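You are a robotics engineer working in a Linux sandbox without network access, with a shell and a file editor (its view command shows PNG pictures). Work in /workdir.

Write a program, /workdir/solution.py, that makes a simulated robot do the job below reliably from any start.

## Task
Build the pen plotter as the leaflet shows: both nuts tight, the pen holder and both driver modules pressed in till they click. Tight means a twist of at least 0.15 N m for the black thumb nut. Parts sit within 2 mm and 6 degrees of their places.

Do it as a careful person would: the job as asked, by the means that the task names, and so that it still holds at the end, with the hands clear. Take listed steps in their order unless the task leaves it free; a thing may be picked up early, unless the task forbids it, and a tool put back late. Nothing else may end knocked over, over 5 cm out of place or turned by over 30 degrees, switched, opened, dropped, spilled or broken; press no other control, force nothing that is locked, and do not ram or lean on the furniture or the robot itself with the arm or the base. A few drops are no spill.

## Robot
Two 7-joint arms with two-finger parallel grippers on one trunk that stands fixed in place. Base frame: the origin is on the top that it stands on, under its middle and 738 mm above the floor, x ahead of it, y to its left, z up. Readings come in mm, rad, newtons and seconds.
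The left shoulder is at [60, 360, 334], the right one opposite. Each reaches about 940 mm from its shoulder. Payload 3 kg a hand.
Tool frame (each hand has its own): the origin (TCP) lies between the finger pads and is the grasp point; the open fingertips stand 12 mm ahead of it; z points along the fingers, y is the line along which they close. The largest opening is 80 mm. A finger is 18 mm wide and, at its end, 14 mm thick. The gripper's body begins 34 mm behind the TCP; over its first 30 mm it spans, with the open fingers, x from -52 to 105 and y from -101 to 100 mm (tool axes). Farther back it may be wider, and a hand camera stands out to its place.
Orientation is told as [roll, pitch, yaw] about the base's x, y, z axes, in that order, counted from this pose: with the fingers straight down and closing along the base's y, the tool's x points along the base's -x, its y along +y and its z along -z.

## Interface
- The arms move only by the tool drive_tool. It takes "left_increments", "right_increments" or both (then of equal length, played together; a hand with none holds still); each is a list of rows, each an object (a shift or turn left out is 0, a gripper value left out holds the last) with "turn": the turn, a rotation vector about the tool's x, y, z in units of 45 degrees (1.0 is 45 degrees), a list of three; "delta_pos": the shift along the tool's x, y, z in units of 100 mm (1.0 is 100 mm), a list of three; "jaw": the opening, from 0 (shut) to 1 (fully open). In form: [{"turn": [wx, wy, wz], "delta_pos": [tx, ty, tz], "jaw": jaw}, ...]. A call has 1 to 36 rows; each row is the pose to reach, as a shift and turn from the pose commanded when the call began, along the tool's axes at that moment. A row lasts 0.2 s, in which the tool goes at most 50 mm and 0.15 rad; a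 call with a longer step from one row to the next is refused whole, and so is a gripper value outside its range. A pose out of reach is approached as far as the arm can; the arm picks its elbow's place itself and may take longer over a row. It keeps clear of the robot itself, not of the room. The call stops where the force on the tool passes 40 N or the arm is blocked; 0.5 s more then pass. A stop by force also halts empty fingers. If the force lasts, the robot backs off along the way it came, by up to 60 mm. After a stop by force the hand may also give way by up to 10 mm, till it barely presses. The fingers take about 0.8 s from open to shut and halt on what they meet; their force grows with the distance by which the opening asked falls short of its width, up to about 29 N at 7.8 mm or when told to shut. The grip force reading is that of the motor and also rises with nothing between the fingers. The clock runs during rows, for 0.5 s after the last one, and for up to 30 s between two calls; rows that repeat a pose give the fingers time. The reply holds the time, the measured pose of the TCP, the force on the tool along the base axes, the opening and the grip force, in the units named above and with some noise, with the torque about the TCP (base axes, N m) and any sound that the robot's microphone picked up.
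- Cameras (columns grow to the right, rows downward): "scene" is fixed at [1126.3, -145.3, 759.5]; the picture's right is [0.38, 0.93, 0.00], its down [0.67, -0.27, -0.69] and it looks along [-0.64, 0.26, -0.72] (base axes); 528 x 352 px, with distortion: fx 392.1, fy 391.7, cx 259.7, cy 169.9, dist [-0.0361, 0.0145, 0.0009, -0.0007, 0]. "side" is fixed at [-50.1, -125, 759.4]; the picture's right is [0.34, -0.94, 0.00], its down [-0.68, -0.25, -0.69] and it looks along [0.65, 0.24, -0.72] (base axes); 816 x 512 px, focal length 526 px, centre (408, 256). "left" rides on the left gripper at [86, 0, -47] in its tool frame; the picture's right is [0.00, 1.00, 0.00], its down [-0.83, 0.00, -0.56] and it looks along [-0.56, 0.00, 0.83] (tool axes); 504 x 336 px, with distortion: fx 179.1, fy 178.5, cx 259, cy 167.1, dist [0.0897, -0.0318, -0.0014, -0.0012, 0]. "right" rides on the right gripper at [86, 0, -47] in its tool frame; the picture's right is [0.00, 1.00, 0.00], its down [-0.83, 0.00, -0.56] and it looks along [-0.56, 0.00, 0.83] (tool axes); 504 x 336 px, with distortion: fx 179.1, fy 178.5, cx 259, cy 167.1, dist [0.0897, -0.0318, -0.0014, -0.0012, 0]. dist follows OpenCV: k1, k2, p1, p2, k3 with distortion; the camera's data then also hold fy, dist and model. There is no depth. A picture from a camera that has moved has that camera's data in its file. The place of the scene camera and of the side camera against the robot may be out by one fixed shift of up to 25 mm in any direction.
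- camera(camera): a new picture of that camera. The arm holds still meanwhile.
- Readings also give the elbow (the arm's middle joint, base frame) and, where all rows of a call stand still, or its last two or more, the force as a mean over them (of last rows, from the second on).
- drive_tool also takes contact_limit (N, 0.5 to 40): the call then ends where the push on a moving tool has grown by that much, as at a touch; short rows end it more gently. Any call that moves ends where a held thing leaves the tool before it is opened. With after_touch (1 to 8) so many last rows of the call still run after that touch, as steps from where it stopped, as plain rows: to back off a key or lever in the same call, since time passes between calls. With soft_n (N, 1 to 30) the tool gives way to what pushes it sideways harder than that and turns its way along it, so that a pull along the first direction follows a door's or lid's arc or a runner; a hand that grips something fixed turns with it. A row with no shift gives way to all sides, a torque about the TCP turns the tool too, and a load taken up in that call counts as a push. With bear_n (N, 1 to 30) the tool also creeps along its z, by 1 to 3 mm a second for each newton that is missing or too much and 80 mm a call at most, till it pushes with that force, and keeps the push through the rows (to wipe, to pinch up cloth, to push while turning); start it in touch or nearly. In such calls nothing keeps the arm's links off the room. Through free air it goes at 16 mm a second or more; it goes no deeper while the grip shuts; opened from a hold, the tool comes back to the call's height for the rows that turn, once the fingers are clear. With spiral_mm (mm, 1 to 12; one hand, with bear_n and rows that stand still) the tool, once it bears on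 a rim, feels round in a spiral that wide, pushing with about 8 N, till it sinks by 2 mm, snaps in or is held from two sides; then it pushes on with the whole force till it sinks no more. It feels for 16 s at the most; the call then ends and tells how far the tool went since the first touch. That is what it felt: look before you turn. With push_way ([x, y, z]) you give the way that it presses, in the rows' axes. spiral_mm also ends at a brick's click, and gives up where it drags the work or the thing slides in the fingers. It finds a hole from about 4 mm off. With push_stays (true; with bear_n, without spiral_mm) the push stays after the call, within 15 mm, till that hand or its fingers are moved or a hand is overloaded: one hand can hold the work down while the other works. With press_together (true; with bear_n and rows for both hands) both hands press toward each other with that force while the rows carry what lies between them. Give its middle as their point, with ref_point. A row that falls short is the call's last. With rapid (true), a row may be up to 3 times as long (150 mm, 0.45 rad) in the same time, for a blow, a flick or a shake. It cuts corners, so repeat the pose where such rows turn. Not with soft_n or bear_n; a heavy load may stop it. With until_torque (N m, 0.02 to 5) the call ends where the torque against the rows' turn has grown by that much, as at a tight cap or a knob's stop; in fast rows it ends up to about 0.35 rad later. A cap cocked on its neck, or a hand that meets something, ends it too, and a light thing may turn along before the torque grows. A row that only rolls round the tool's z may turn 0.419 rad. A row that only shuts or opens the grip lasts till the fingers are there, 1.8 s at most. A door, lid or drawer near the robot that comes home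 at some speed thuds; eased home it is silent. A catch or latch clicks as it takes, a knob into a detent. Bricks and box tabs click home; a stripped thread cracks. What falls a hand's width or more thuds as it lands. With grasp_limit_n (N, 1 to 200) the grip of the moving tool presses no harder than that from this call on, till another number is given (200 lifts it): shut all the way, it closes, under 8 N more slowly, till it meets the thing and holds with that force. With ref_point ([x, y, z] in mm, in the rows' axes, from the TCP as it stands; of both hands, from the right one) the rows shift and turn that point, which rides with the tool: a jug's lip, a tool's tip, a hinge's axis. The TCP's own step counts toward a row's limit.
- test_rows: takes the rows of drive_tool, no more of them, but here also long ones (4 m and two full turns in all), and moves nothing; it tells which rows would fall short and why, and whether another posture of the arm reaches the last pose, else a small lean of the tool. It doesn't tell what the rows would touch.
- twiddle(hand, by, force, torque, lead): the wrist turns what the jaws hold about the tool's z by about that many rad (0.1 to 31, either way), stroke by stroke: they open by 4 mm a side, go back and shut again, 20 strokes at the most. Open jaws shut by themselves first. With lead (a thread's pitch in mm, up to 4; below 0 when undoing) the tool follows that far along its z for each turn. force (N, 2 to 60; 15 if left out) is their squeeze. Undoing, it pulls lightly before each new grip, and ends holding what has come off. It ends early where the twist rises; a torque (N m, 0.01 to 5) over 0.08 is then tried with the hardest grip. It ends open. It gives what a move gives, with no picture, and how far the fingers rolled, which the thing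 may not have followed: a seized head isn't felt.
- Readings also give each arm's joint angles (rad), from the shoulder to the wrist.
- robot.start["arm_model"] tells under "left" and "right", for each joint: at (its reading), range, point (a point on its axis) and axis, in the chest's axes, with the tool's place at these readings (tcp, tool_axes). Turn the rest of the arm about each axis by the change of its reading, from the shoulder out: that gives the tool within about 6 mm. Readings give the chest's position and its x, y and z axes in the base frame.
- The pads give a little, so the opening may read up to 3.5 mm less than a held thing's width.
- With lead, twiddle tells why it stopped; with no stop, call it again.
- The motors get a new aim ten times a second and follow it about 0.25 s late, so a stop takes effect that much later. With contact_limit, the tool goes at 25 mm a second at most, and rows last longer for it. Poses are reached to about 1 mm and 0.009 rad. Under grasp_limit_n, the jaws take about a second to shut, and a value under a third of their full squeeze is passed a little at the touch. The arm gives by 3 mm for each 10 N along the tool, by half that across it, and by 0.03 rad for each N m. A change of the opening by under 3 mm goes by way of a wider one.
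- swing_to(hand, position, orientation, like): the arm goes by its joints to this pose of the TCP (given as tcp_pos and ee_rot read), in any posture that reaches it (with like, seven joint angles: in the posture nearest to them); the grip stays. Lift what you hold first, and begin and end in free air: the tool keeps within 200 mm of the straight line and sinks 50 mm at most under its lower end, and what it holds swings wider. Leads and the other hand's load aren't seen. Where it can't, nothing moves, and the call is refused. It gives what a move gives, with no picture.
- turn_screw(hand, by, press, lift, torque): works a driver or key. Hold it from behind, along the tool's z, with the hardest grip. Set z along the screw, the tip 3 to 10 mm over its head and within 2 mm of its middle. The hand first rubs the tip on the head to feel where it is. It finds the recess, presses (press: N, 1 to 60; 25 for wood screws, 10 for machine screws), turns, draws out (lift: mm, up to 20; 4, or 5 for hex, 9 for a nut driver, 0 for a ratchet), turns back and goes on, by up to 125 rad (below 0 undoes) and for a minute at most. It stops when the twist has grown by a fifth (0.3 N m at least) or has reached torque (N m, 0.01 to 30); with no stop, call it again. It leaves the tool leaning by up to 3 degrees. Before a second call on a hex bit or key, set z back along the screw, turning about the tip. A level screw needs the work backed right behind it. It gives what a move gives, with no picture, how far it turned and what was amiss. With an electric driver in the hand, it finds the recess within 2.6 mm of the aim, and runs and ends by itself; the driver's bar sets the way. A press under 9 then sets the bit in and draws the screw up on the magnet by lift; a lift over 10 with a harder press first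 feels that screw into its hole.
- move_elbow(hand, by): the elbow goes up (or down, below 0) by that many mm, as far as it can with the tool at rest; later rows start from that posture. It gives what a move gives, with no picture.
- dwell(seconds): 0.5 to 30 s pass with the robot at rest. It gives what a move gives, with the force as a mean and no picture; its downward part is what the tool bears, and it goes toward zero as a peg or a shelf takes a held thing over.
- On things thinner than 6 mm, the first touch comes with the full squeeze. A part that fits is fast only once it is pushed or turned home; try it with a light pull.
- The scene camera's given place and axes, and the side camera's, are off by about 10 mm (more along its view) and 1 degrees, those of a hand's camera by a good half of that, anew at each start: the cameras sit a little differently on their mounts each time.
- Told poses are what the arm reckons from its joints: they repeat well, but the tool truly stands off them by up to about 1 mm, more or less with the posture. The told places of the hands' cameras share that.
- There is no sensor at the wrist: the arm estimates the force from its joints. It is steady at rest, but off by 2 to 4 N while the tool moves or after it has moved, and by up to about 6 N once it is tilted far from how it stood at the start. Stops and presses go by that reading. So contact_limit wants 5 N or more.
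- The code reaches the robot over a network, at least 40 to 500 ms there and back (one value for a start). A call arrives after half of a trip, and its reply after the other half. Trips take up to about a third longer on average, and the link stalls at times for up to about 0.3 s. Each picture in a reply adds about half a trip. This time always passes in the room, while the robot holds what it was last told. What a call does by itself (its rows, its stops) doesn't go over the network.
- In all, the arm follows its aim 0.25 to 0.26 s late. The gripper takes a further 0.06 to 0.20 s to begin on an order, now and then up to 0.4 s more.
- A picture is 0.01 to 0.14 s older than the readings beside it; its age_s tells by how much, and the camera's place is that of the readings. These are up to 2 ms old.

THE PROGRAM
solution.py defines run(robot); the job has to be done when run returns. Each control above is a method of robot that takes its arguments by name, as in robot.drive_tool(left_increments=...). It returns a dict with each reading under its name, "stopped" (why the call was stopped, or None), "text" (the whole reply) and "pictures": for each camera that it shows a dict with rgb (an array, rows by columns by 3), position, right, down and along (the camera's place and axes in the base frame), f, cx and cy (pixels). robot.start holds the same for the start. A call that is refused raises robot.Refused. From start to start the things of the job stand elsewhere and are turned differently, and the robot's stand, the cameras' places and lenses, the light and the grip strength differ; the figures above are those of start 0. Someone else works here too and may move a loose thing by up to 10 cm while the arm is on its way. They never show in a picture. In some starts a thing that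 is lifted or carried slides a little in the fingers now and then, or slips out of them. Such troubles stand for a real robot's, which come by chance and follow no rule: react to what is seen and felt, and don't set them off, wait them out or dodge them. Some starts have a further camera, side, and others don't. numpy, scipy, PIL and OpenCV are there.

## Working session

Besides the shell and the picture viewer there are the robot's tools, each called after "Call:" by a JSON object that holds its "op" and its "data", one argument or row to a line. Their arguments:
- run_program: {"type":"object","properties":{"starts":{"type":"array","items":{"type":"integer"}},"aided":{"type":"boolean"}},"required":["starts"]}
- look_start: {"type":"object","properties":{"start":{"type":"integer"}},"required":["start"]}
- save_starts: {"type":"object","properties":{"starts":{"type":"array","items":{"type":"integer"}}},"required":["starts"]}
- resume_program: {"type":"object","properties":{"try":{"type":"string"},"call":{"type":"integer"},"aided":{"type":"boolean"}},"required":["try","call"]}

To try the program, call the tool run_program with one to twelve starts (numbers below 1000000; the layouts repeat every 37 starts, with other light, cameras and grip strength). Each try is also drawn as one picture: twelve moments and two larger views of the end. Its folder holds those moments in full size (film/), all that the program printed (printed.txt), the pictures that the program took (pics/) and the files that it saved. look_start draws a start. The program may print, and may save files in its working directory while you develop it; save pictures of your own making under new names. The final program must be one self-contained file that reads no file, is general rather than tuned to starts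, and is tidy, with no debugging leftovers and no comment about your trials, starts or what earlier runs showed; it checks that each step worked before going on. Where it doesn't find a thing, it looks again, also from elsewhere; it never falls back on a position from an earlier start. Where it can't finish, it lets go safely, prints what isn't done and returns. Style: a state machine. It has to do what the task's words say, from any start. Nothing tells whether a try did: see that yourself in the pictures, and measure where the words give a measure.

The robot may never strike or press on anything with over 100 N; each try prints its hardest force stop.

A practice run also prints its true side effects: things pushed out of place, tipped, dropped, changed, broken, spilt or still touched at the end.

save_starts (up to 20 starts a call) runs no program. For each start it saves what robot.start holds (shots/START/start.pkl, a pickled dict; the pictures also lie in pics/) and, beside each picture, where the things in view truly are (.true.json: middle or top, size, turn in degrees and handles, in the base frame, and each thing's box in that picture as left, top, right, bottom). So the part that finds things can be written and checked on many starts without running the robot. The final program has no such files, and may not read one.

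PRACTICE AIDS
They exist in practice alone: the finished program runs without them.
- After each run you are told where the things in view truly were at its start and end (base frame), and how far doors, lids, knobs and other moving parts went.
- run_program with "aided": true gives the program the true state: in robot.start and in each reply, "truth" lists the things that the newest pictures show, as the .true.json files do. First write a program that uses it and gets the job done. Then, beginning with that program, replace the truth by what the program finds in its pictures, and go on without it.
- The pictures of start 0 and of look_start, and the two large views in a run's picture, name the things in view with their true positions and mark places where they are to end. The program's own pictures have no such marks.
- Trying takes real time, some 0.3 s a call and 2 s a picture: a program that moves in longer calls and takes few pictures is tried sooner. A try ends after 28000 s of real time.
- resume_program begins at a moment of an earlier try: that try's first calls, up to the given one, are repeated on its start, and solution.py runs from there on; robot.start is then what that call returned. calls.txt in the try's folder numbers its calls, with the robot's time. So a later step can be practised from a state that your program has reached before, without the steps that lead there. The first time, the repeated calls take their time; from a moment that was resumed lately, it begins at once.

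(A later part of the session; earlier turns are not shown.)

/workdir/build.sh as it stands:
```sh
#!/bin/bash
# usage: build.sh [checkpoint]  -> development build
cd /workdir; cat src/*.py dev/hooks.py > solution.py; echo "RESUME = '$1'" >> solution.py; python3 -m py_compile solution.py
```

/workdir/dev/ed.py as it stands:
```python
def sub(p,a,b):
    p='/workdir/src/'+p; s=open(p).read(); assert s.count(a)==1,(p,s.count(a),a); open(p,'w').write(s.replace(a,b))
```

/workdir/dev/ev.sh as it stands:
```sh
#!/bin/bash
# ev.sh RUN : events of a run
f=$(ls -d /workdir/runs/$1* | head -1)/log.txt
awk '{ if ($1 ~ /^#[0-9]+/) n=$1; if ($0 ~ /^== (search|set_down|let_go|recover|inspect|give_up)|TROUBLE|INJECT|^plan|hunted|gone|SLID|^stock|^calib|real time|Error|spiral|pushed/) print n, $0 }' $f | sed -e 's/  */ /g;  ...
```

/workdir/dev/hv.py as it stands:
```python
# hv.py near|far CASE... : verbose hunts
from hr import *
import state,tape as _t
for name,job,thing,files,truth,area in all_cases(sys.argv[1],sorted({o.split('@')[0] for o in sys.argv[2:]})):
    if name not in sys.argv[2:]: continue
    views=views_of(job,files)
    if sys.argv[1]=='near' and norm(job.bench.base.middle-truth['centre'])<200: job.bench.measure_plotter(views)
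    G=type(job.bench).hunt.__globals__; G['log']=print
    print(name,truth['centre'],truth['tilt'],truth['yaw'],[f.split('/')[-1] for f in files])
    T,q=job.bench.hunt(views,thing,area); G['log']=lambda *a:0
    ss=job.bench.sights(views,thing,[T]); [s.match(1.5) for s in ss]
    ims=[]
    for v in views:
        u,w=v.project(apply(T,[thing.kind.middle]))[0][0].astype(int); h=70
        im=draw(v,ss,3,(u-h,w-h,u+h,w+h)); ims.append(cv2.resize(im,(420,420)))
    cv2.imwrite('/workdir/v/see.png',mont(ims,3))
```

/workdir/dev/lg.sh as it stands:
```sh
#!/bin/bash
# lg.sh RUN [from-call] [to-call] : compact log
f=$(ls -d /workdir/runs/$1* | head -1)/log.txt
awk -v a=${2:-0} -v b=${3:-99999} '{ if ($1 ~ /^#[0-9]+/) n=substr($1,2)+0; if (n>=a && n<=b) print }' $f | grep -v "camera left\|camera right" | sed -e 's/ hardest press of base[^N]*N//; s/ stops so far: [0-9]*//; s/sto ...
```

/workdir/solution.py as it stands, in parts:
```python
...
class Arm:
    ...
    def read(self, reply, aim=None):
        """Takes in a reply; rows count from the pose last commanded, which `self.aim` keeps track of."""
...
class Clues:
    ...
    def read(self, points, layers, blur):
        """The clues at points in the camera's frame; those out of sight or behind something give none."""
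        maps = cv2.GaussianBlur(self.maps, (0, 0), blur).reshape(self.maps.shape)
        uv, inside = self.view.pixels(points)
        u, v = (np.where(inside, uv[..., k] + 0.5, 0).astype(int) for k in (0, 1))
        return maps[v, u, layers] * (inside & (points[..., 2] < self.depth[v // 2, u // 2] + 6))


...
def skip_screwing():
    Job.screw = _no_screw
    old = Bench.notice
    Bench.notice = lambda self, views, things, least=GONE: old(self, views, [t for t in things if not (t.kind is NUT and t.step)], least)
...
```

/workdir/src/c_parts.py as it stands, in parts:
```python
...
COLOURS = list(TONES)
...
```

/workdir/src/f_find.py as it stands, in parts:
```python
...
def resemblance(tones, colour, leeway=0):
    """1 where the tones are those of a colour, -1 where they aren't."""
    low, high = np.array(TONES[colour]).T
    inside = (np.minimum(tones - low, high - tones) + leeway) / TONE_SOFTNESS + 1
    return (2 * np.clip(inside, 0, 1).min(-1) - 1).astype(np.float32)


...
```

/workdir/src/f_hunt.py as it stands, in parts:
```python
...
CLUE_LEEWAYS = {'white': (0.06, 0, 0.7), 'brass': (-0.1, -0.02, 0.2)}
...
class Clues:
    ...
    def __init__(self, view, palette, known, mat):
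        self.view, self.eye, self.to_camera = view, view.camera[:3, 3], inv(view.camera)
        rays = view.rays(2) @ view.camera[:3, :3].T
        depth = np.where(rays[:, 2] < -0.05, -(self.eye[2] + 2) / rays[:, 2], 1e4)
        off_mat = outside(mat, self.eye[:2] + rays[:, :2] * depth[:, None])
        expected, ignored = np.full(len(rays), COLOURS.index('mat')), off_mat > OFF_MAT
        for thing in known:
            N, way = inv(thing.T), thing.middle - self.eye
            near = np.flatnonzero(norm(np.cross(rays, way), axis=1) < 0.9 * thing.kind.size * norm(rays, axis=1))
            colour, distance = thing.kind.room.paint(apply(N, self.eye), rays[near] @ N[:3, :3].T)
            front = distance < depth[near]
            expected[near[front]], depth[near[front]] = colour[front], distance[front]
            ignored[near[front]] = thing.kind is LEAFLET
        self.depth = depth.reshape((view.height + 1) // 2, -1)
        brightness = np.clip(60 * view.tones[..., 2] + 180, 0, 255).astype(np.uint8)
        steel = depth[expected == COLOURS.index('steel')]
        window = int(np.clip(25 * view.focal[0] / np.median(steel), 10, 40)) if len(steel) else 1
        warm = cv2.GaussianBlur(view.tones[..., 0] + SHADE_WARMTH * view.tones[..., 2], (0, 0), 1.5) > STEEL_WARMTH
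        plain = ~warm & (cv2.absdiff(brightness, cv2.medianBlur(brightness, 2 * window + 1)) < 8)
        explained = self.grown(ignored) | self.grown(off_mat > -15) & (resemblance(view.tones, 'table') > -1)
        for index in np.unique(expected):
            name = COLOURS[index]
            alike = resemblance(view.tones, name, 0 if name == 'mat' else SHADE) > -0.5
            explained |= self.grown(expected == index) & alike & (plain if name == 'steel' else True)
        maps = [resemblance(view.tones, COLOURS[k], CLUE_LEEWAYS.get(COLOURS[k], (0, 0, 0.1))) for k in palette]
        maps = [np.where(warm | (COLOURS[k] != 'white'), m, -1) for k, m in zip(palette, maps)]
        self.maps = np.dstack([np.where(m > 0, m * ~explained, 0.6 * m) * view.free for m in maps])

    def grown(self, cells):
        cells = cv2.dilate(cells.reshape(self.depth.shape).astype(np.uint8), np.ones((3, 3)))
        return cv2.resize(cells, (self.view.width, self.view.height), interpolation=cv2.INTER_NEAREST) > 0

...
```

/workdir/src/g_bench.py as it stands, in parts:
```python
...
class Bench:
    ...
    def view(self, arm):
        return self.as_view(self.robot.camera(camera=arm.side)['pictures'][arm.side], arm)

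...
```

```bash
cd /workdir/dev; export OMP_NUM_THREADS=1 OPENBLAS_NUM_THREADS=1; C="021_start11@50 021_start2@173 021_start2@208 021_start3@154 021_start3@49 024_start7@49 019_start5@195"; t(){ (timeout 250 python hv.py near $C | awk '/@/{printf "%s ", $1; getline; print $3,$4,$5}' > /tmp/n.txt &  timeout 250 python hv.py far $C 024_start7@504 | awk '/@/{printf "%s ", $1; getline; print $3,$4,$5,$7,$8,$9}' > /tmp/f.txt; wait; paste /tmp/n.txt /tmp/f.txt); }; t; python3 - <<'E'
from ed import sub
sub('f_hunt.py',"(COLOURS[k] != 'white')","(COLOURS[k] not in ('white', 'grey'))")
E
t
```

```text
019_start5@195 0.94 346 0.84	019_start5@195 0.59 189 0.91 [281.43 36.63 9.94]
021_start11@50 0.95 337 0.82	021_start11@50 0.44 175 0.88 [414.99 33.12 10.45]
021_start2@173 1.10 328 0.88	021_start2@173 1.11 253 0.79 [391.34 145.86 11.91]
021_start2@208 0.81 368 0.88	021_start2@208 0.61 353 0.97 [359.87 114.68 33.62]
021_start3@49 0.64 291 0.81	021_start3@49 0.50 289 0.89 [484.98 127.54 25.6
021_start3@154 0.80 341 0.85	021_start3@154 0.73 148 0.80 [544.25 160.85 34.07]
024_start7@49 0.95 393 0.89	024_start7@49 0.59 305 0.95 [395.61 62.8 10.28]
	024_start7@504 0.26 33 0.61 [522.73 215.62 17.74]
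019_start5@195 0.55 346 0.84	019_start5@195 0.43 189 0.91 [281.43 36.63 9.94]
021_start11@50 0.69 331 0.82	021_start11@50 0.25 173 0.87 [414.95 33.11 10.45]
021_start2@173 0.63 328 0.88	021_start2@173 0.50 245 0.78 [391.22 145.87 11.86]
021_start2@208 -0.20 218 0.73	021_start2@208 -0.09 -114 0.18 [509.04 148.17 36.87]
021_start3@49 0.57 289 0.81	021_start3@49 0.35 274 0.86 [485.31 127.5 25.79]
021_start3@154 0.75 341 0.85	021_start3@154 0.74 226 0.85 [544.04 160.67 34.34]
024_start7@49 0.66 393 0.89	024_start7@49 0.34 309 0.96 [395.61 62.8 10.28]
	024_start7@504 0.03 116 0.91 [320.12 223.72 10.18]
```

```bash
cd /workdir/dev; export OMP_NUM_THREADS=1 OPENBLAS_NUM_THREADS=1; C="021_start11@50 021_start2@173 021_start2@208 021_start3@154 021_start3@49 024_start7@49 019_start5@195"; t(){ (timeout 250 python hv.py near $C | awk '/@/{printf "%s ", $1; getline; print $3,$4,$5}' > /tmp/n.txt &  timeout 250 python hv.py far $C 024_start7@504 | awk '/@/{printf "%s ", $1; getline; print $3,$4,$5,$7,$8,$9}' > /tmp/f.txt; wait; paste /tmp/n.txt /tmp/f.txt); };  python3 - <<'E'
from ed import sub
sub('f_hunt.py',"""        maps = [resemblance(view.tones, COLOURS[k], CLUE_LEEWAYS.get(COLOURS[k], (0, 0, 0.1))) for k in palette]
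        maps = [np.where(warm | (COLOURS[k] not in ('white', 'grey')), m, -1) for k, m in zip(palette, maps)]
""","""        possible = {'white': warm, 'grey': warm | ~self.grown(expected == COLOURS.index('steel'))}
        maps = [np.where(possible.get(name, True), resemblance(view.tones, name, CLUE_LEEWAYS.get(name, (0, 0, 0.1))), -1)
                for name in np.array(COLOURS)[palette]]
""")
E
t
```

```text
019_start5@195 0.94 346 0.84	019_start5@195 0.59 189 0.91 [281.43 36.63 9.94]
021_start11@50 0.95 337 0.82	021_start11@50 0.44 177 0.88 [415. 33.11 10.45]
021_start2@173 1.09 335 0.89	021_start2@173 1.11 251 0.79 [391.34 145.87 11.92]
021_start2@208 0.81 368 0.88	021_start2@208 0.61 353 0.97 [359.87 114.68 33.62]
021_start3@49 0.59 290 0.80	021_start3@49 0.35 275 0.87 [485.32 127.52 25.79]
021_start3@154 0.80 341 0.85	021_start3@154 0.77 226 0.85 [544.04 160.67 34.34]
024_start7@49 0.95 393 0.89	024_start7@49 0.58 309 0.96 [395.62 62.8 10.27]
	024_start7@504 0.15 156 0.90 [320.71 223.68 10.43]
```

```bash
cd /workdir; ./build.sh; cat >> solution.py <<'E'
skip_screwing()
DROPS = {'any':0.22,'nut':0.35,'spacer':0.35,'holder':0.4,'pen':0.4,'sled':0.2,'gantry':0.4}
SEED = 2
LIMIT = 1750
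E
python3 -c "import ast;ast.parse(open('solution.py').read())"
```

```text
(no output)
```

Call:
{"op": "run_program", "data": {
  "starts": [13,14,15,16],
  "aided": true
}}

```text
start 13: the program ran to its end; ended at 1715 s after 702 calls; force stops 0; side effects: none; picture: runs/025_start13/film.png
truly, at the start (base frame, mm): plotter base middle [523.0, 171.0, 51.0], turned 12.0 degrees; bed sled middle [336.0, 202.0, 16.0], turned -18.0 degrees; paper bed middle [347.0, 67.0, 7.0], turned -14.0 degrees; plotter gantry middle [505.0, 0.0, 12.0], turned 4.0 degrees; sled motor middle [306.0, -22.0, 11.0], turned 6.0 degrees; spacer tube middle [254.0, 164.0, 34.0], turned -16.0 degrees; sled motor middle [251.0, -3.0, 11.0], turned 0.0 degrees; spacer tube middle [235.0, 118.0, 34.0], turned 29.0 degrees; controller board middle [713.0, -24.0, 10.0], turned -7.0 degrees; plotter pen middle [801.0, 175.0, 56.0], turned -20.0 degrees; black thumb nut middle [645.0, 15.0, 10.0], turned 1.0 degrees; black thumb nut middle [804.0, -1.0, 10.0], turned -11.0 degrees; driver module middle [721.0, 107.0, 22.0], turned -20.0 degrees; driver module middle [766.0, 90.0, 22.0], turned -20.0 degrees; pen holder middle [753.0, 195.0, 20.0], turned -20.0 degrees; pen plotter leaflet middle [511.0, 424.0, 135.0], turned 2.0 degrees
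truly, at the end (base frame, mm): plotter base middle [524.0, 173.0, 51.0], turned 12.0 degrees; bed sled middle [524.0, 174.0, 32.0], turned 13.0 degrees; paper bed middle [522.0, 155.0, 45.0], turned 12.0 degrees; plotter gantry middle [518.0, 202.0, 92.0], turned 12.0 degrees; sled motor middle [532.0, 199.0, 35.0], turned 12.0 degrees; spacer tube middle [604.0, 221.0, 50.0], turned 0.0 degrees; sled motor middle [537.0, 211.0, 101.0], turned -78.0 degrees; spacer tube middle [431.0, 183.0, 50.0], turned 54.0 degrees; controller board middle [599.0, 137.0, 26.0], turned 13.0 degrees; plotter pen middle [523.0, 154.0, 100.0], turned -33.0 degrees; black thumb nut middle [431.0, 183.0, 105.0], turned 17.0 degrees; black thumb nut middle [603.0, 221.0, 105.0], turned 142.0 degrees; driver module middle [612.0, 146.0, 38.0], turned -167.0 degrees; driver module middle [585.0, 140.0, 37.0], turned -167.0 degrees; pen holder middle [519.0, 172.0, 104.0], turned 13.0 degrees; pen plotter leaflet middle [511.0, 424.0, 135.0], turned 2.0 degrees
carry: the motor has left the fingers
carry: the bed has left the fingers
carry: the module has left the fingers
carry: the spacer has left the fingers
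approach: the left hand finds no clear way
carry: the gantry has left the fingers
approach: the left hand finds no clear way
carry: the holder has left the fingers
carry: the pen has left the fingers
the plotter is built

start 14: the program ran to its end; ended at 1828 s after 693 calls; force stops 0; side effects: none; picture: runs/025_start14/film.png
truly, at the start (base frame, mm): plotter base middle [531.0, 187.0, 51.0], turned -3.0 degrees; bed sled middle [357.0, 156.0, 16.0], turned -16.0 degrees; paper bed middle [373.0, 3.0, 7.0], turned 20.0 degrees; plotter gantry middle [541.0, -14.0, 12.0], turned -20.0 degrees; sled motor middle [285.0, -9.0, 11.0], turned -18.0 degrees; spacer tube middle [261.0, 146.0, 34.0], turned -13.0 degrees; sled motor middle [204.0, 66.0, 11.0], turned -24.0 degrees; spacer tube middle [245.0, 273.0, 34.0], turned -16.0 degrees; controller board middle [697.0, 10.0, 10.0], turned 16.0 degrees; plotter pen middle [810.0, 232.0, 56.0], turned 9.0 degrees; black thumb nut middle [851.0, 62.0, 10.0], turned -16.0 degrees; black thumb nut middle [765.0, 15.0, 10.0], turned 31.0 degrees; driver module middle [772.0, 133.0, 22.0], turned 9.0 degrees; driver module middle [820.0, 141.0, 22.0], turned 9.0 degrees; pen holder middle [758.0, 226.0, 20.0], turned 9.0 degrees; pen plotter leaflet middle [611.0, 435.0, 135.0], turned -6.0 degrees
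truly, at the end (base frame, mm): plotter base middle [532.0, 187.0, 51.0], turned -3.0 degrees; bed sled middle [532.0, 187.0, 32.0], turned -3.0 degrees; paper bed middle [525.0, 170.0, 45.0], turned -3.0 degrees; plotter gantry middle [533.0, 217.0, 92.0], turned -3.0 degrees; sled motor middle [547.0, 210.0, 35.0], turned -3.0 degrees; spacer tube middle [446.0, 221.0, 50.0], turned -6.0 degrees; sled motor middle [555.0, 221.0, 101.0], turned -93.0 degrees; spacer tube middle [621.0, 213.0, 50.0], turned -16.0 degrees; controller board middle [595.0, 132.0, 26.0], turned -3.0 degrees; plotter pen middle [526.0, 169.0, 100.0], turned 10.0 degrees; black thumb nut middle [621.0, 213.0, 105.0], turned -153.0 degrees; black thumb nut middle [445.0, 221.0, 105.0], turned 31.0 degrees; driver module middle [582.0, 139.0, 38.0], turned -3.0 degrees; driver module middle [610.0, 137.0, 38.0], turned 177.0 degrees; pen holder middle [527.0, 187.0, 104.0], turned -2.0 degrees; pen plotter leaflet middle [611.0, 435.0, 135.0], turned -6.0 degrees
carry: the bed has left the fingers
carry: the module has left the fingers
carry: the spacer has left the fingers
carry: the gantry has left the fingers
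carry: the nut has left the fingers
carry: the nut has left the fingers
the plotter is built

start 15: the program ran to its end; ended at 1367 s after 725 calls; force stops 0; side effects: none; picture: runs/025_start15/film.png
truly, at the start (base frame, mm): plotter base middle [541.0, 130.0, 51.0], turned -3.0 degrees; bed sled middle [377.0, 165.0, 16.0], turned 9.0 degrees; paper bed middle [350.0, 16.0, 7.0], turned 24.0 degrees; plotter gantry middle [530.0, -32.0, 12.0], turned -10.0 degrees; sled motor middle [271.0, -22.0, 11.0], turned 14.0 degrees; spacer tube middle [275.0, 168.0, 34.0], turned -35.0 degrees; sled motor middle [212.0, -35.0, 11.0], turned -18.0 degrees; spacer tube middle [222.0, 121.0, 34.0], turned -13.0 degrees; controller board middle [712.0, -46.0, 10.0], turned -3.0 degrees; plotter pen middle [800.0, 262.0, 56.0], turned -20.0 degrees; black thumb nut middle [852.0, 119.0, 10.0], turned 8.0 degrees; black thumb nut middle [829.0, -37.0, 10.0], turned 7.0 degrees; driver module middle [720.0, 193.0, 22.0], turned -20.0 degrees; driver module middle [765.0, 177.0, 22.0], turned -20.0 degrees; pen holder middle [752.0, 281.0, 20.0], turned -20.0 degrees; pen plotter leaflet middle [425.0, 387.0, 135.0], turned 9.0 degrees
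truly, at the end (base frame, mm): plotter base middle [541.0, 130.0, 51.0], turned -3.0 degrees; bed sled middle [541.0, 129.0, 32.0], turned -3.0 degrees; paper bed middle [534.0, 111.0, 45.0], turned -4.0 degrees; plotter gantry middle [543.0, 160.0, 92.0], turned -3.0 degrees; sled motor middle [271.0, -22.0, 11.0], turned 14.0 degrees; spacer tube middle [455.0, 165.0, 50.0], turned -20.0 degrees; sled motor middle [557.0, 152.0, 35.0], turned -4.0 degrees; spacer tube middle [630.0, 154.0, 50.0], turned 2.0 degrees; controller board middle [604.0, 74.0, 26.0], turned -3.0 degrees; plotter pen middle [800.0, 262.0, 56.0], turned -20.0 degrees; black thumb nut middle [455.0, 165.0, 105.0], turned 156.0 degrees; black thumb nut middle [381.0, 0.0, 10.0], turned 109.0 degrees; driver module middle [591.0, 81.0, 37.0], turned -4.0 degrees; driver module middle [619.0, 79.0, 37.0], turned 176.0 degrees; pen holder middle [752.0, 281.0, 20.0], turned -20.0 degrees; pen plotter leaflet middle [425.0, 387.0, 135.0], turned 9.0 degrees
cannot get on with the right nut
not done: right nut, gantry motor, pen holder, pen

start 16: the program ran to its end; ended at 1430 s after 598 calls; force stops 0; side effects: none; picture: runs/025_start16/film.png
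truly, at the start (base frame, mm): plotter base middle [552.0, 159.0, 51.0], turned -3.0 degrees; bed sled middle [362.0, 180.0, 16.0], turned 4.0 degrees; paper bed middle [361.0, 22.0, 7.0], turned -5.0 degrees; plotter gantry middle [534.0, -35.0, 12.0], turned -4.0 degrees; sled motor middle [293.0, 25.0, 11.0], turned 14.0 degrees; spacer tube middle [230.0, 171.0, 34.0], turned -13.0 degrees; sled motor middle [226.0, 63.0, 11.0], turned -1.0 degrees; spacer tube middle [279.0, 278.0, 34.0], turned 26.0 degrees; controller board middle [721.0, 3.0, 10.0], turned -3.0 degrees; plotter pen middle [800.0, 228.0, 56.0], turned 0.0 degrees; black thumb nut middle [717.0, -58.0, 10.0], turned 26.0 degrees; black thumb nut middle [838.0, -59.0, 10.0], turned -18.0 degrees; driver module middle [749.0, 136.0, 22.0], turned 0.0 degrees; driver module middle [797.0, 136.0, 22.0], turned 0.0 degrees; pen holder middle [748.0, 230.0, 20.0], turned 0.0 degrees; pen plotter leaflet middle [522.0, 429.0, 135.0], turned -5.0 degrees
truly, at the end (base frame, mm): plotter base middle [552.0, 159.0, 51.0], turned -3.0 degrees; bed sled middle [553.0, 158.0, 32.0], turned -3.0 degrees; paper bed middle [546.0, 140.0, 45.0], turned -3.0 degrees; plotter gantry middle [554.0, 189.0, 92.0], turned -3.0 degrees; sled motor middle [568.0, 181.0, 35.0], turned -3.0 degrees; spacer tube middle [466.0, 193.0, 50.0], turned 0.0 degrees; sled motor middle [575.0, 192.0, 101.0], turned -94.0 degrees; spacer tube middle [642.0, 184.0, 50.0], turned 21.0 degrees; controller board middle [616.0, 103.0, 26.0], turned -3.0 degrees; plotter pen middle [545.0, 141.0, 100.0], turned 0.0 degrees; black thumb nut middle [466.0, 193.0, 105.0], turned 26.0 degrees; black thumb nut middle [642.0, 184.0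, 105.0], turned -136.0 degrees; driver module middle [602.0, 110.0, 38.0], turned -3.0 degrees; driver module middle [630.0, 108.0, 38.0], turned 177.0 degrees; pen holder middle [546.0, 159.0, 104.0], turned -3.0 degrees; pen plotter leaflet middle [522.0, 429.0, 135.0], turned -5.0 degrees
carry: the gantry has left the fingers
approach: the left hand finds no clear way
carry: the motor has left the fingers
carry: the holder has left the fingers
the plotter is built
```

```bash
cd /workdir; dev/ev.sh 025_start15 | tail -42; grep -h "real time" runs/025*/log.txt; grep -h -A12 "^== approach" runs/025_start13/log.txt runs/025_start16/log.txt | grep -B8 "no clear way" | cut -c1-160 | head -40
```

```text
#229 plan 14 nut stopover w24 from [826 -35 20] h150 p26 to [424 -21 20] h-15 p26
#234 == search None
#240 plan 39 right nut stopover w24 from [874 -59 20] h-150 p26 to [404 -1 20] h-15 p26
#249 calibrated 0.7233276482850104 [2.07 2.57 -6.61 -0 0.01 -0]
#266 plan 4 nut right nut w24 from [400 0 17] h-15 p0 to [630 155 107] h-15 p0
#282 SLID
#282 == set_down right nut
#288 == search None
#300 hunted nut 0.95 [379.32 -0.16 9.72] lean 0 yaw -27
#300 plan 29 nut right nut w24 from [379 -0 17] h-15 p0 to [630 155 107] h-15 p0
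#311 SLID
#311 == set_down right nut
#318 == search None
#330 hunted nut 0.97 [379.58 0.09 9.74] lean 0 yaw -28
#330 plan 15 nut stopover w24 from [381 -0 19] h-15 p13 to [342 40 19] h-15 p13
#347 plan 15 nut stopover w24 from [342 40 19] h-15 p13 to [382 -0 19] h-15 p13
#362 plan 15 nut stopover w24 from [382 -0 19] h-15 p13 to [342 40 19] h-15 p13
#377 plan 15 nut stopover w24 from [342 40 19] h-15 p13 to [382 -0 19] h-15 p13
#392 plan 15 nut stopover w24 from [382 -0 19] h-15 p13 to [342 40 19] h-15 p13
#407 plan 15 nut stopover w24 from [342 40 19] h-15 p13 to [382 -0 19] h-15 p13
#422 plan 15 nut stopover w24 from [382 -0 19] h-15 p13 to [342 40 19] h-15 p13
#437 plan 15 nut stopover w24 from [342 40 19] h-15 p13 to [382 -0 19] h-15 p13
#452 plan 15 nut stopover w24 from [382 -0 19] h-15 p13 to [342 40 19] h-15 p13
#467 plan 15 nut stopover w24 from [342 40 19] h-15 p13 to [382 -0 19] h-15 p13
#482 plan 15 nut stopover w24 from [382 -0 19] h-15 p13 to [342 40 19] h-15 p13
#498 plan 15 nut stopover w24 from [342 40 19] h-15 p13 to [382 -0 19] h-15 p13
#513 plan 15 nut stopover w24 from [382 -0 19] h-15 p13 to [342 40 19] h-15 p13
#528 plan 15 nut stopover w24 from [342 40 19] h-15 p13 to [382 -0 19] h-15 p13
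#543 plan 15 nut stopover w24 from [382 -0 19] h-15 p13 to [342 40 19] h-15 p13
#558 plan 15 nut stopover w24 from [342 40 19] h-15 p13 to [382 -0 19] h-15 p13
#573 plan 15 nut stopover w24 from [382 -0 19] h-15 p13 to [342 40 19] h-15 p13
#588 plan 15 nut stopover w24 from [342 40 19] h-15 p13 to [382 -0 19] h-15 p13
#604 plan 15 nut stopover w24 from [382 -0 19] h-15 p13 to [342 40 19] h-15 p13
#619 plan 15 nut stopover w24 from [342 40 19] h-15 p13 to [382 -0 19] h-15 p13
#634 plan 15 nut stopover w24 from [382 -0 19] h-15 p13 to [342 40 19] h-15 p13
#649 plan 15 nut stopover w24 from [342 40 19] h-15 p13 to [382 -0 19] h-15 p13
#664 plan 15 nut stopover w24 from [382 -0 19] h-15 p13 to [342 40 19] h-15 p13
#679 plan 15 nut stopover w24 from [342 40 19] h-15 p13 to [382 -0 19] h-15 p13
#694 plan 15 nut stopover w24 from [382 -0 19] h-15 p13 to [342 40 19] h-15 p13
#709 plan 15 nut stopover w24 from [342 40 19] h-15 p13 to [382 -0 19] h-15 p13
#724 == give_up None
#725 real time 1285 cpu 323
real time 1560 cpu 397
real time 1674 cpu 413
real time 1285 cpu 323
real time 1428 cpu 378
  check spacer 0.84 1.00 [363.39 161.62   1.83] -139.5
  #375 t=957 left=2 [363.5 160.8  87.6] [  0.2   7.  -30.3] F [-1.7  0.7  1.8] gap 29.8
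== grasp left spacer
  #376 t=959 left=7 contact_limit=6.0 [363.7 161.1  61. ] [  0.1   7.1 -29.9] F [0.2 0.1 3.6] gap 29.8
  #377 t=960 left=1 [363.6 161.1  60.9] [  0.1   7.1 -29.9] F [0.2 0.3 3.6] gap 19.0
     TRUE spacer tube [364.0, 161.0, 34.0] 38.0 1 [2.0, 66.0]
--
== approach right spacer
TROUBLE the left hand finds no clear way
--
  check nut 0.88 1.00 [660.78   0.21   2.  ] 12.1
  #495 t=1192 left=2 [660.8   0.3  43.6] [  0.1   0.  -15. ] F [-1.4  0.1  2.6] gap 33.7
== grasp right nut
  #496 t=1194 left=7 contact_limit=6.0 [661.1  -0.5  17.4] [  0.1   0.  -15. ] F [-1.9  1.   1.5] gap 33.7
  #497 t=1195 left=1 [661.   -0.5  17.3] [  0.1   0.  -15. ] F [-1.8  1.2  1.3] gap 22.6
  #498 camera left
--
== approach gantry motor
TROUBLE the left hand finds no clear way
--
  #425 camera left
  check motor 0.03 1.00 [226.07  86.07   2.  ] -1.3
== choose gantry motor
== search None
  #426 t=990 left=10 [226.3   5.6 233.3] [  0.1 -15.1  89.8] F [ 2.1  3.6 -0.3] gap 79.6
--
== approach gantry motor
  #440 t=1020 move_elbow hand=left by=200 [282.9  62.  232.6] [ 0.2 14.9  0.2] F [ 0.7  2.1 -1.2] gap 79.6 left hand out of reach, approached as far as the arm 
TROUBLE the left hand finds no clear way
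```

```bash
cd /workdir; cat src/i_ways.py src/e_arm.py
```

```text
# ----------------------------------------------------------------------------
# Ways: poses and paths that keep hand, arm and load clear of everything on the bench
# ----------------------------------------------------------------------------

HUB = (480, 70)
MARGIN = 16
HOVER = 100
BERTH = 115


def hand_clearance(tool, hand, cloud):
    """How far the hand stands off the bench top and the points of the cloud."""
    points = apply(inv(tool), cloud[norm(cloud - apply(tool, (20, 0, -70)), axis=1) < 175])
    lowest = tool[2, 3] + (hand.boxes * tool[2, :3]).min(1).sum(1).min()
    return min(lowest - MAT_TOP, hand.distances(points).min() if len(points) else np.inf)


def arm_clearance(arm, joints, cloud):
    """How far the wrist and the forearm stand off the bench top, the points of the cloud and the other arm."""
    tool, points, _ = arm.kinematics(joints)
    corners = [apply(tool, (0, 0, -175)), apply(tool, (0, 0, -240)), points[5], points[3]]
    least = min(corner[2] for corner in corners)
    cloud = cloud[cloud[:, 2] > least - ARM_RADIUS - 30]
    for (a, b), (others, berth) in itertools.product(zip(corners, corners[1:]), ((cloud, 0), (arm.neighbour, BERTH))):
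        share = np.clip((others - a) @ (b - a) / ((b - a) @ (b - a)), 0, 1)
        least = min(least, norm(others - a - np.outer(share, b - a), axis=1).min(initial=np.inf) - berth)
    return least - ARM_RADIUS


def stance_cost(arm, tool, grip, cloud):
    """What speaks against bringing the open hand to this pose for a grip."""
    if norm(apply(tool, WRIST) - arm.shoulder) > 810:
        return np.inf
    hand, away = hand_shape(grip.opening), grip.away(tool)
    hand.boxes[0, 1, 1], hand.boxes[2, 0, 1] = -grip.width / 2, grip.width / 2
    if hand_clearance(tool, hand, cloud) < 0.7:
        return np.inf
    room = min(hand_clearance(shifted(tool, away * lift), hand, cloud) for lift in range(6, HOVER, 16))
    joints = arm.posture(tool) if room > 2.5 else None
    if joints is None or arm.posture(shifted(tool, away * HOVER), joints) is None:
        return np.inf
    arm_room = arm_clearance(arm, joints, cloud)
    if arm_room < 4:
        return np.inf
    to_limits = min(*(joints - arm.limits[:, 0]), *(arm.limits[:, 1] - joints), joints[5] - LEAST_BEND)
    cramped = 2.5 * max(0, 7 - room) + 1.5 * max(0, 15 - arm_room) + 20 * max(0, 0.3 - to_limits)
    return cramped + 0.02 * abs(heading_of(tool) + 20)


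def reachable(arm, poses, cloud, joints=None):
    """Whether the arm can pass through the poses without a leap, clear of the cloud."""
    for k, T in enumerate(poses):
        before, joints = joints, arm.posture(T, joints)
        if joints is None or arm_clearance(arm, joints, cloud) < 2 or k and np.abs(joints - before).max() > 0.8:
            return False
    return True


class Relief:
    """For each place on the bench, the height from which on nothing is within a margin."""
    CELL = 4

    def __init__(self, cloud, margin, floor=0):
        heights = np.zeros((400, 400))
        np.maximum.at(heights, self.cells(cloud), cloud[:, 2])
        self.heights = np.maximum(floor, ndimage.maximum_filter(heights, 2 * margin // self.CELL + 1) + margin)

    def cells(self, points):
        return tuple(np.moveaxis(np.clip(points[..., :2] / self.CELL + (50, 200), 0, 399).astype(int), -1, 0))

    def room(self, height):
        """For each place, its distance from the nearest one that is higher than `height`."""
        return ndimage.distance_transform_edt(self.heights <= height, self.CELL)

    def rise(self, points):
        """By how much the points must go up to be clear."""
        return (self.heights[self.cells(points)] - points[:, 2]).max()


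def way(arm, goal, cloud, floor, load=None):
    """Corners of a way straight up, across and straight down to the goal. A load (points in the tool frame) goes
    no higher than it must to pass above `floor` and clear of the cloud."""
    relief, start = Relief(cloud, MARGIN, floor), arm.aim
    body = hand_shape(FULL_OPEN).cloud(14) if load is None else np.vstack([hand_shape(arm.gap).cloud(14), load])
    hub = (HUB[0], HUB[1] * np.sign(arm.shoulder[1]), min(start[2, 3], goal[2, 3]))
    levelled = [hand_pose(*T[:3, 3], heading_of(T)) for T in (start, goal)]
    detours = ([], [outward(arm, start, goal)], levelled, [frame(T[:3, :3], hub) for T in (start, goal)],
               [levelled[0], *(frame(T[:3, :3], hub) for T in levelled), levelled[1]])
    slopes = -16 * (np.abs(np.arange(-30, 31)) - 3).clip(0)
    for extra, detour in itertools.product((0, 60, 140), detours):
        poses = [start] + arm.lines([start, *detour, goal], 8)
        rises = np.array([relief.rise(apply(T, body)) + extra for T in poses])
        rises[[0, -1]] = rises[[0, -1]].clip(0)
        heights = np.array([T[2, 3] for T in poses]) + (rises.clip(0) if load is None else rises)
        heights = ndimage.grey_dilation(heights, structure=slopes, mode='nearest')
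        corners = [raised(T, height - T[2, 3]) for T, height in zip(poses, heights)]
        corners = corners[:-1:3] + corners[-1:] + [goal]
        if reachable(arm, corners[min(2, len(corners) - 1):], cloud, arm.joints):
            return corners
    raise Trouble(f'the {arm.side} hand finds no clear way')


def thinned(poses, step):
    """As few of the poses as keep them within a step of each other, and within 3 mm of all that are left out."""
    kept, skipped = poses[:1], []
    for T in poses[1:]:
        chord = T[:3, 3] - kept[-1][:3, 3]
        astray = any(norm(np.cross((S - kept[-1])[:3, 3], chord)) > 3 * norm(chord) for S in skipped)
        if skipped and (astray or norm(chord) > step or apart(kept[-1], T)[1] > 7):
            kept, skipped = kept + skipped[-1:], []
        skipped.append(T)
    return kept + skipped[-1:]


def outward(arm, start, goal):
    """A pose between two others, at a comfortable distance from the shoulder."""
    poses = arm.line(start, goal, 30)
    middle = poses[len(poses) // 2]
    offset = (middle[:3, 3] - arm.shoulder) * (1, 1, 0)
    return shifted(middle, offset * (480 / norm(offset) - 1))


def lookouts(arm, bench, point, distance, count=3):
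    """Tool poses from which the hand's camera sees a point from well different sides, in the order of their turn."""
    cloud, hand, options = bench.cloud(), hand_shape(FULL_OPEN), []
    for heading, pitch, more in itertools.product(range(0, 360, 30), (0, 15, 30, -15), (0, 30, 60)):
        tool = hand_pose(*point, heading, pitch) @ pose(z=-distance - more)
        eye = (tool @ CAMERA)[:3, 3]
        hidden = any(thing.kind.shape.hides(apply(inv(thing.T), eye), apply(inv(thing.T), [point]), 0)[0]
                     for thing in bench.known())
        options.append((0.1 * more + 0.1 * abs(pitch) + 10 * hidden, unit(eye - point), tool))
    chosen = []
    while options and len(chosen) < count:
        options.sort(key=lambda option: option[0] - 20 * min([norm(option[1] - side) for side, _ in chosen] + [0.8]))
        _, side, tool = options.pop(0)
        if tool[0, 3] > 200 and hand_clearance(tool, hand, cloud) > 20 and reachable(arm, [tool], cloud):
            if arm.posture(tool)[3] < 2.65 and reachable(arm, [raised(tool, 50)], cloud):
                chosen.append((side, tool))
    tools = sorted((tool for _, tool in chosen), key=arm.heading)
    return tools[::-1] if tools and arm.heading(arm.aim) > np.mean([arm.heading(T) for T in tools]) else tools


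# ----------------------------------------------------------------------------
# The arms
# ----------------------------------------------------------------------------

DOWN = frame(np.diag([-1.0, 1.0, -1.0]))
CAMERA = frame(np.column_stack([(0, 1, 0), (-0.82646, 0, -0.56299), (-0.56299, 0, 0.82646)]), (86, 0, -47))
WRIST = (0, 0, -207)
FULL_OPEN = 80.0
MOST_ROWS = 36
LIMIT_MARGIN = 0.08
ELBOW_OUT = 1.17
LEAST_BEND = 0.15
TOUCH = 6.0


class Trouble(Exception):
    """A step didn't go as planned; the state machine decides what to do about it."""


def hand_pose(x, y, z, yaw=0, pitch=0):
    """A tool pose, counted from fingers down; a positive pitch lifts the hand's camera."""
    return pose(x, y, z, yaw, pitch) @ DOWN


def camera_at(x, y, z, yaw, pitch):
    """The tool pose that puts the hand's camera at a place."""
    tool = hand_pose(x, y, z, yaw, pitch)
    return shifted(tool, -tool[:3, :3] @ CAMERA[:3, 3])


def heading_of(tool):
    return np.degrees(np.arctan2(-tool[0, 1], tool[1, 1]))


class Arm:
    def __init__(self, robot, side):
        self.robot, self.side = robot, side
        model = robot.start['arm_model'][side]
        chest = frame(np.array(robot.start['chest axes']).T, robot.start['chest position'])
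        self.model_joints = np.array(model['at'])
        self.limits = np.array(model['range'])
        self.model_points = apply(chest, model['point'])
        self.model_axes = np.array([chest[:3, :3] @ axis / norm(axis) for axis in np.array(model['axis'])])
        self.model_tool = chest @ frame(Rotation.from_matrix(np.array(model['tool_axes']).T).as_matrix(), model['tcp'])
        self.shoulder = self.model_points[0]
        self.sense = np.sign(self.model_axes[0, 2])
        self.mount = Unknown(np.eye(4), spread((6, 6, 9), 0.7))
        self.calibrated = False
        self.load = self.load_gap = self.neighbour = None
        self.heard = ''
        self.read(robot.start)

    def read(self, reply, aim=None):
        """Takes in a reply; rows count from the pose last commanded, which `self.aim` keeps track of."""
        def reading(name):
            return np.array(reply[f'{self.side}_{name}'], float)
        self.tool = frame(Rotation.from_euler('xyz', reading('ee_rot')).as_matrix(), reading('tcp_pos')) @ DOWN
        self.joints, self.force = reading('joint angles'), reading('ft_force')
        self.torque, self.gap = reading('wrist_torque'), float(reading('finger_gap'))
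        self.aim = self.tool if aim is None or apart(aim, self.tool)[0] > 2 else between(aim, self.tool, 0.3)
        self.heard += str(reply.get('heard') or '')
        if self.load and not self.holds():
            raise Trouble(f'the {self.load.kind.name} has left the fingers')
        return reply

    def holds(self):
        return self.load is not None and abs(self.gap - self.load_gap) < 2.5

    def kinematics(self, joints):
        """The tool's pose, and a point and the direction of each joint's axis."""
        turns = Rotation.from_rotvec(self.model_axes * (joints - self.model_joints)[:, None]).as_matrix()
        T, points, axes = np.eye(4), [], []
        for turn, point, axis in zip(turns, self.model_points, self.model_axes):
            points.append(apply(T, point))
            axes.append(T[:3, :3] @ axis)
            T = T @ frame(turn, point - turn @ point)
        return T @ self.model_tool, np.array(points), np.array(axes)

    def linearised(self, joints, tool):
        """What is missing to a pose, its derivative by the joints, and the joints' points and axes."""
        reached, points, axes = self.kinematics(joints)
        turn = Rotation.from_matrix(tool[:3, :3] @ reached[:3, :3].T).as_rotvec()
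        J = np.vstack([np.cross(axes, reached[:3, 3] - points).T, 200 * axes.T])
        return np.r_[tool[:3, 3] - reached[:3, 3], 200 * turn], J, points, axes

    def elbow_side(self, points):
        """How far the elbow stands out of the upright plane through shoulder and wrist, and that plane's normal."""
        normal = np.cross(Z, points[5] - self.shoulder)
        normal *= np.sign(self.shoulder[1]) / norm(normal)
        return (points[3] - self.shoulder) @ normal, normal

    def bearing(self, tool):
        wrist = apply(tool, WRIST) - self.shoulder
        return np.degrees(np.arctan2(wrist[1], wrist[0]))

    def heading(self, tool):
        """The hand's heading, in that turn of the wrist which lies within its range."""
        middle = self.bearing(tool) - self.sense * np.degrees(self.limits[6].mean())
        return middle + wrap(heading_of(tool) - middle)

    def posture(self, tool, seed=None):
        """Joint angles that reach a pose with the elbow as upright as may be, or None."""
        if norm(apply(tool, WRIST) - self.shoulder) > 810:
            return None
        low, high = self.limits[:, 0] + LIMIT_MARGIN, self.limits[:, 1] - LIMIT_MARGIN
        low[5] = LEAST_BEND
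        if seed is None:
            bearing = self.bearing(tool)
            seed = np.radians([self.sense * bearing, 23, 0, 115, 0, 43, self.sense * (bearing - self.heading(tool))])
        joints = np.clip(seed, low, high)
        for _ in range(40):
            error, J, points, axes = self.linearised(joints, tool)
            side, normal = self.elbow_side(points)
            elbow = np.cross(axes, points[3] - points) @ normal * (np.arange(7) < 3)
            error, J = np.r_[error, -0.02 * side], np.vstack([J, 0.02 * elbow])
            pull = J.T @ error
            J = J * ~(((joints <= low) & (pull < 0)) | ((joints >= high) & (pull > 0)))
            step = np.linalg.solve(J.T @ J + (4 + norm(error[:6])) * np.eye(7), J.T @ error)
            step *= min(1, 0.4 / (np.abs(step).max() + 1e-9))
            joints = np.clip(joints + step, low, high)
            if np.abs(step).max() < 2e-3:
                break
        distance, angle = apart(self.kinematics(joints)[0], tool)
        tucked_in = abs(side) < 30 and points[3, 1] / self.shoulder[1] < ELBOW_OUT
        return joints if distance < 1.5 and angle < 0.7 and tucked_in and 0.52 < joints[3] < 2.88 else None

    def skeleton(self, tool):
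        """Points along the arm, from its foot to its hand, for a pose of the tool."""
        points = self.kinematics(self.posture(tool))[1]
        corners = [self.shoulder * (1, 1, 0), self.shoulder, points[3], points[5], apply(tool, WRIST), tool[:3, 3]]
        return np.vstack([np.linspace(a, b, 8) for a, b in zip(corners, corners[1:])])

    def lift_elbow(self):
        """Brings the elbow back to the upright posture that the plans count on, if it has drifted."""
        if abs(self.elbow_side(self.kinematics(self.joints)[1])[0]) > 40:
            self.read(self.robot.move_elbow(hand=self.side, by=200))

    def steady(self, poses):
        """Through how many of the poses the arm can go, by least turns of its joints, before its elbow strays."""
        joints = self.joints
        for count, tool in enumerate(poses):
            for _ in range(3):
                error, J, points, _ = self.linearised(joints, tool)
                joints = joints + J.T @ np.linalg.solve(J @ J.T + np.eye(6), error)
            side = self.elbow_side(points)[0]
            if count >= 3 and (abs(side) > 85 or side > 40 and points[3, 1] / self.shoulder[1] > ELBOW_OUT):
                return count
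        return len(poses)

    def line(self, start, goal, step):
        """Poses `step` mm apart from `start` to `goal`, turning the way round that the wrist allows."""
        headings = self.heading(start), self.heading(goal)
        tilts = [pose(yaw=-heading) @ frame(T[:3, :3]) for heading, T in zip(headings, (start, goal))]
        angle = abs(headings[1] - headings[0]) + apart(*tilts)[1]
        count = max(1, int(np.ceil(apart(start, goal)[0] / step)), int(np.ceil(angle / min(7, step / 3))))
        return [pose(*(start[:3, 3] + share * (goal - start)[:3, 3]), np.interp(share, (0, 1), headings))
                @ between(*tilts, share) for share in np.arange(1, count + 1) / count]

    def increments(self, poses, opening=None):
        jaw = {} if opening is None else {'jaw': float(np.clip(opening / FULL_OPEN, 0, 1))}
        return {f'{self.side}_increments': [
            {'delta_pos': (twist[:3] / 100).tolist(), 'turn': (twist[3:] / (np.pi / 4)).tolist(), **jaw}
            for twist in (to_twist(inv(self.aim) @ T) for T in poses)]}

    def drive(self, poses, opening=None, **options):
        """Plays the poses as rows, in as many calls as it takes, and gives the reply of the last call."""
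        while True:
            count = next((k for k, T in enumerate(poses[:MOST_ROWS]) if k and apart(self.aim, T)[1] > 160), MOST_ROWS)
            batch, poses = poses[:count], poses[count:]
            reply = self.robot.drive_tool(**self.increments(batch, opening), **options)
            self.read(reply, None if reply['stopped'] else batch[-1])
            if not poses or reply['stopped'] or apart(self.tool, batch[-1])[0] > 8:
                return reply

    def lines(self, corners, step):
        return [T for start, goal in zip(corners, corners[1:]) for T in self.line(start, goal, step)]

    def move(self, *goals, step=30, opening=None):
        """Goes through the goals by straight lines, or raises Trouble."""
        poses = self.lines([self.aim, *goals], step)
        came = [self.aim] + poses
        reply = self.drive(poses + poses[-1:], opening)
        if not reply['stopped'] and 2 < apart(self.tool, goals[-1])[0] < 15:
            reply = self.drive(self.line(self.aim, goals[-1], step) + poses[-1:])
        distance, angle = apart(self.tool, goals[-1])
        if reply['stopped'] or distance > 4 or angle > 2:
            reached = int(np.argmin([sum(apart(self.tool, T)) for T in came]))
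            self.drive(self.lines([self.aim, *came[max(0, reached - 3):reached + 1][::-1]], 15))
            raise Trouble(f'the {self.side} hand did not arrive: {reply["stopped"] or "out of reach"}')

    def feel(self, goal, step, limit=TOUCH):
        """Goes toward the goal until it touches something, and tells whether it did."""
        return bool(self.drive(self.line(self.aim, goal, step), contact_limit=limit)['stopped'])

    def push(self, force, seconds, **options):
        """Bears straight down with a force."""
        rows = self.increments([self.aim] * int(5 * seconds))
        self.read(self.robot.drive_tool(**rows, bear_n=force, push_way=(-self.aim[2, :3]).tolist(), **options))

    def set_opening(self, opening):
        self.drive([self.aim], opening)
```

```bash
cd /workdir; dev/lg.sh 025_start15 262 312 | cut -c1-170 | grep -v "hunt nut\|elbow"; dev/ev.sh 025_start15 | grep -c SLID; ls runs/025_start15/fit2[78]* runs/025_start15/fit3[01]*
```

```text
 load 0.82 0.82 [-0. 0. 0. -0. 0. 0.] middle [399.72 0.19 25.25]
 #263 t=521 right=4 cl=8 [405.5 -1.6 23.3] [-0.2 26.1 -15.2] F [3.7 0. 1.6] gap 22.7
 TRUE black thumb nut [401.0, 0.0, 13.0] 146.0 0 [6.0, 21.0]
== insert stopover
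 #264 t=523 right=6 cl=8 [404.9 -0.9 19.7] [-0.2 26.1 -15.2] F [2.3 -0.9 2.5] gap 22.7 TOUCH 6
 TRUE black thumb nut [401.0, 0.0, 10.0] 146.0 0 [2.0, 17.0]
 left -0.1 [0.24 0.35]
== release stopover
 #265 t=524 right=1 [404.9 -0.9 19.7] [-0.3 26.1 -15.2] F [2.5 -0.9 2.6] gap 33.7
 #266 t=526 right=5 [404.9 -1.8 49.6] [-0.3 26.2 -15.2] F [1.5 -0.6 2.2] gap 33.7
== choose stopover
plan 4 left nut right nut w 24 [0. 0. 15.] turns 349 349 from [400. 0. 17.] h-15 p0 r0 to [630. 155. 107.] h-15 p0 r-0 lean 0 -> 0
== approach right nut
 #267 t=532 right=21 [429. -268. 294.1] [-0.1 11.3 -6.9] F [1.7 -1.1 0.5] gap 33.7
 #269 t=534 right=4 [436.3 -329.9 293.1] [0.1 8.3 -4.5] F [1.6 -1.8 1.] gap 33.7
 #271 t=538 right=8 [449.1 -480.4 330.] [0.1 0.2 -0.1] F [-0.1 -2. 1.4] gap 33.7
 #272 t=543 left=25 [400.7 -0.6 116.6] [0.1 0. -14.9] F [0.5 0. 1.8] gap 79.6
 check nut 0.97 1.00 [400.99 0.08 2.] -3.8
 #274 t=545 left=5 [401.6 0.3 44.] [0. 0. -14.9] F [1.6 1.2 0.9] gap 79.6
 check nut 0.85 1.00 [401.24 0.43 2.] -3.8
 #276 t=547 left=2 [401.6 0.4 44.] [0. 0. -14.9] F [1.5 0.9 0.6] gap 33.9
== grasp right nut
 #277 t=549 left=7 cl=6.0 [401.6 0.6 16.8] [0. 0. -14.9] F [0.2 0.8 0.9] gap 33.9
 #278 t=550 left=1 [401.6 0.6 16.9] [0. 0. -14.9] F [0.2 0.9 1.] gap 22.9
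 TRUE black thumb nut [401.0, 1.0, 10.0] 146.0 0 [2.0, 17.0]
 gripped 0.62 [-0. 0.02 -0.08 -0.05 -0.33 0.]
== lift right nut
 #280 t=552 left=3 cl=15 [401.6 1.1 29.] [0. 0. -14.9] F [-1.1 0. -0.3] gap 22.9
 TRUE black thumb nut [401.0, 1.0, 22.0] 146.0 0 [14.0, 29.0]
== carry right nut
 #281 t=556 left=19 [630.8 153.7 130.7] [0.1 0. -14.9] F [0.5 1.2 0.6] gap 22.9
 TRUE black thumb nut [630.0, 154.0, 123.0] 146.0 0 [116.0, 131.0]
== align right nut
 load 0.63 0.48 [-0.13 0. -0.26 0. 3.08 0.] middle [630.65 153.76 123.32]
 SLID
 plotter 0.88 [0.34 -0.35 0.29] slack [-0. 0. -0.1]
 parent 0.89 0.16
== set_down right nut
== carry landing
 #283 t=563 left=19 [379.6 -0.1 32.5] [-0.1 0. -30.1] F [-1.1 1.2 1.9] gap 22.9
 TRUE black thumb nut [379.0, 0.0, 25.0] 131.0 0 [18.0, 33.0]
== align landing
 load 0.86 0.86 [0. 0. 0. 0. -0. -0.] middle [379.46 -0.03 25.12]
 #285 t=565 left=3 cl=8 [379.8 -0.2 21.1] [-0.1 0. -30.2] F [1. 0.9 1.8] gap 22.9
 TRUE black thumb nut [379.0, 0.0, 14.0] 131.0 0 [6.0, 21.0]
== insert landing
 #286 t=567 left=6 cl=8 [380.1 -0.5 17.] [-0.1 0. -30.1] F [-0.6 1.5 1.4] gap 22.9 TOUCH 6
 TRUE black thumb nut [380.0, 0.0, 10.0] 131.0 0 [2.0, 17.0]
 left 0.0 [-0.04 -0.42]
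== release landing
 #287 t=568 left=1 [380.4 0.4 16.8] [-0.1 0. -30.1] F [-0.6 1.6 0.8] gap 33.9
 #288 t=570 left=8 [380.3 -0.4 86.7] [-0.1 0. -30.1] F [-0.2 1. 1.6] gap 33.9
== choose landing
== search None
 #289 t=574 left=9 [379.5 -0.4 240.4] [0.1 0.1 0.] F [0.9 1.6 1.1] gap 79.9
 #291 t=582 left=36 [408.2 48.4 232.8] [0.2 -15. -120.] F [1. 0.5 1.9] gap 79.9
 #293 t=588 left=24 [429. -29.2 232.6] [-0.2 -14.8 150.] F [-0.8 0.7 1.4] gap 79.9
 plotter 0.80 [-0.23 0.11 -0.17] slack [0.1 0.05 -0.28]
 #295 t=599 left=16 [378.9 0.9 93.9] [-0.2 -0.3 120.1] F [0.4 1.3 1.3] gap 79.9
 #297 t=606 left=32 [379. 0.1 94.3] [-0.2 0.2 -120.1] F [0.1 0.8 1.] gap 79.9
 #299 t=614 left=32 [379. 0.2 94.1] [0. -0.1 0.1] F [0.4 1.7 2.6] gap 79.9
 hunted nut 0.95 [379.32 -0.16 9.72] lean 0 yaw -27
== choose None
plan 29 left nut right nut w 24 [0. 0. 15.] turns 372 349 from [379. -0. 17.] h-15 p0 r-0 to [630. 155. 107.] h-15 p0 r-0 lean 0 -> 0
== approach right nut
 #301 t=620 left=6 [379.2 0.1 117.3] [-0.3 0. -15.] F [1.1 1.5 1.5] gap 79.9
 check nut 0.98 1.00 [379.77 -0. 2.47] -26.6
 #303 t=622 left=5 [379.9 0.3 44.3] [-0.4 0. -14.9] F [0.1 1.5 1.7] gap 79.9
 check nut 0.87 1.00 [379.47 0.23 2.47] -26.6
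 #305 t=624 left=2 [379.7 0.3 44.4] [-0.3 0. -14.9] F [0.1 1.5 1.3] gap 33.7
== grasp right nut
 #306 t=626 left=7 cl=6.0 [379.3 -0. 17.9] [-0.4 0. -14.9] F [1.3 0.2 1.6] gap 33.7
 #307 t=627 left=1 [379.4 -0. 17.8] [-0.4 0. -14.9] F [1.2 0.3 2.] gap 22.9
 gripped 0.61 [-0.17 0.15 0.1 -0.03 -0.09 -0.]
== lift right nut
 #309 t=629 left=3 cl=15 [379.2 0.2 29.8] [-0.4 0. -14.9] F [1.3 0.3 -0.2] gap 22.9
 TRUE black thumb nut [380.0, 0.0, 22.0] 131.0 0 [14.0, 29.0]
== carry right nut
 #310 t=633 left=19 [630.4 153.4 131.7] [0.1 -0.1 -15.] F [-0.1 1.2 0.7] gap 22.9
 TRUE black thumb nut [631.0, 154.0, 123.0] 131.0 0 [116.0, 131.0]
== align right nut
 load 0.64 0.54 [-0.12 0. -0.34 0. 3.07 -0.] middle [630.54 153.4 123.96]
 SLID
 plotter 0.85 [0.26 -0.16 0.09] slack [-0. 0. -0.02]
 parent 0.88 0.17
== set_down right nut
== carry landing
3
runs/025_start15/fit279.jpg
runs/025_start15/fit282.jpg
runs/025_start15/fit300.jpg
runs/025_start15/fit308.jpg
runs/025_start15/fit311.jpg
```

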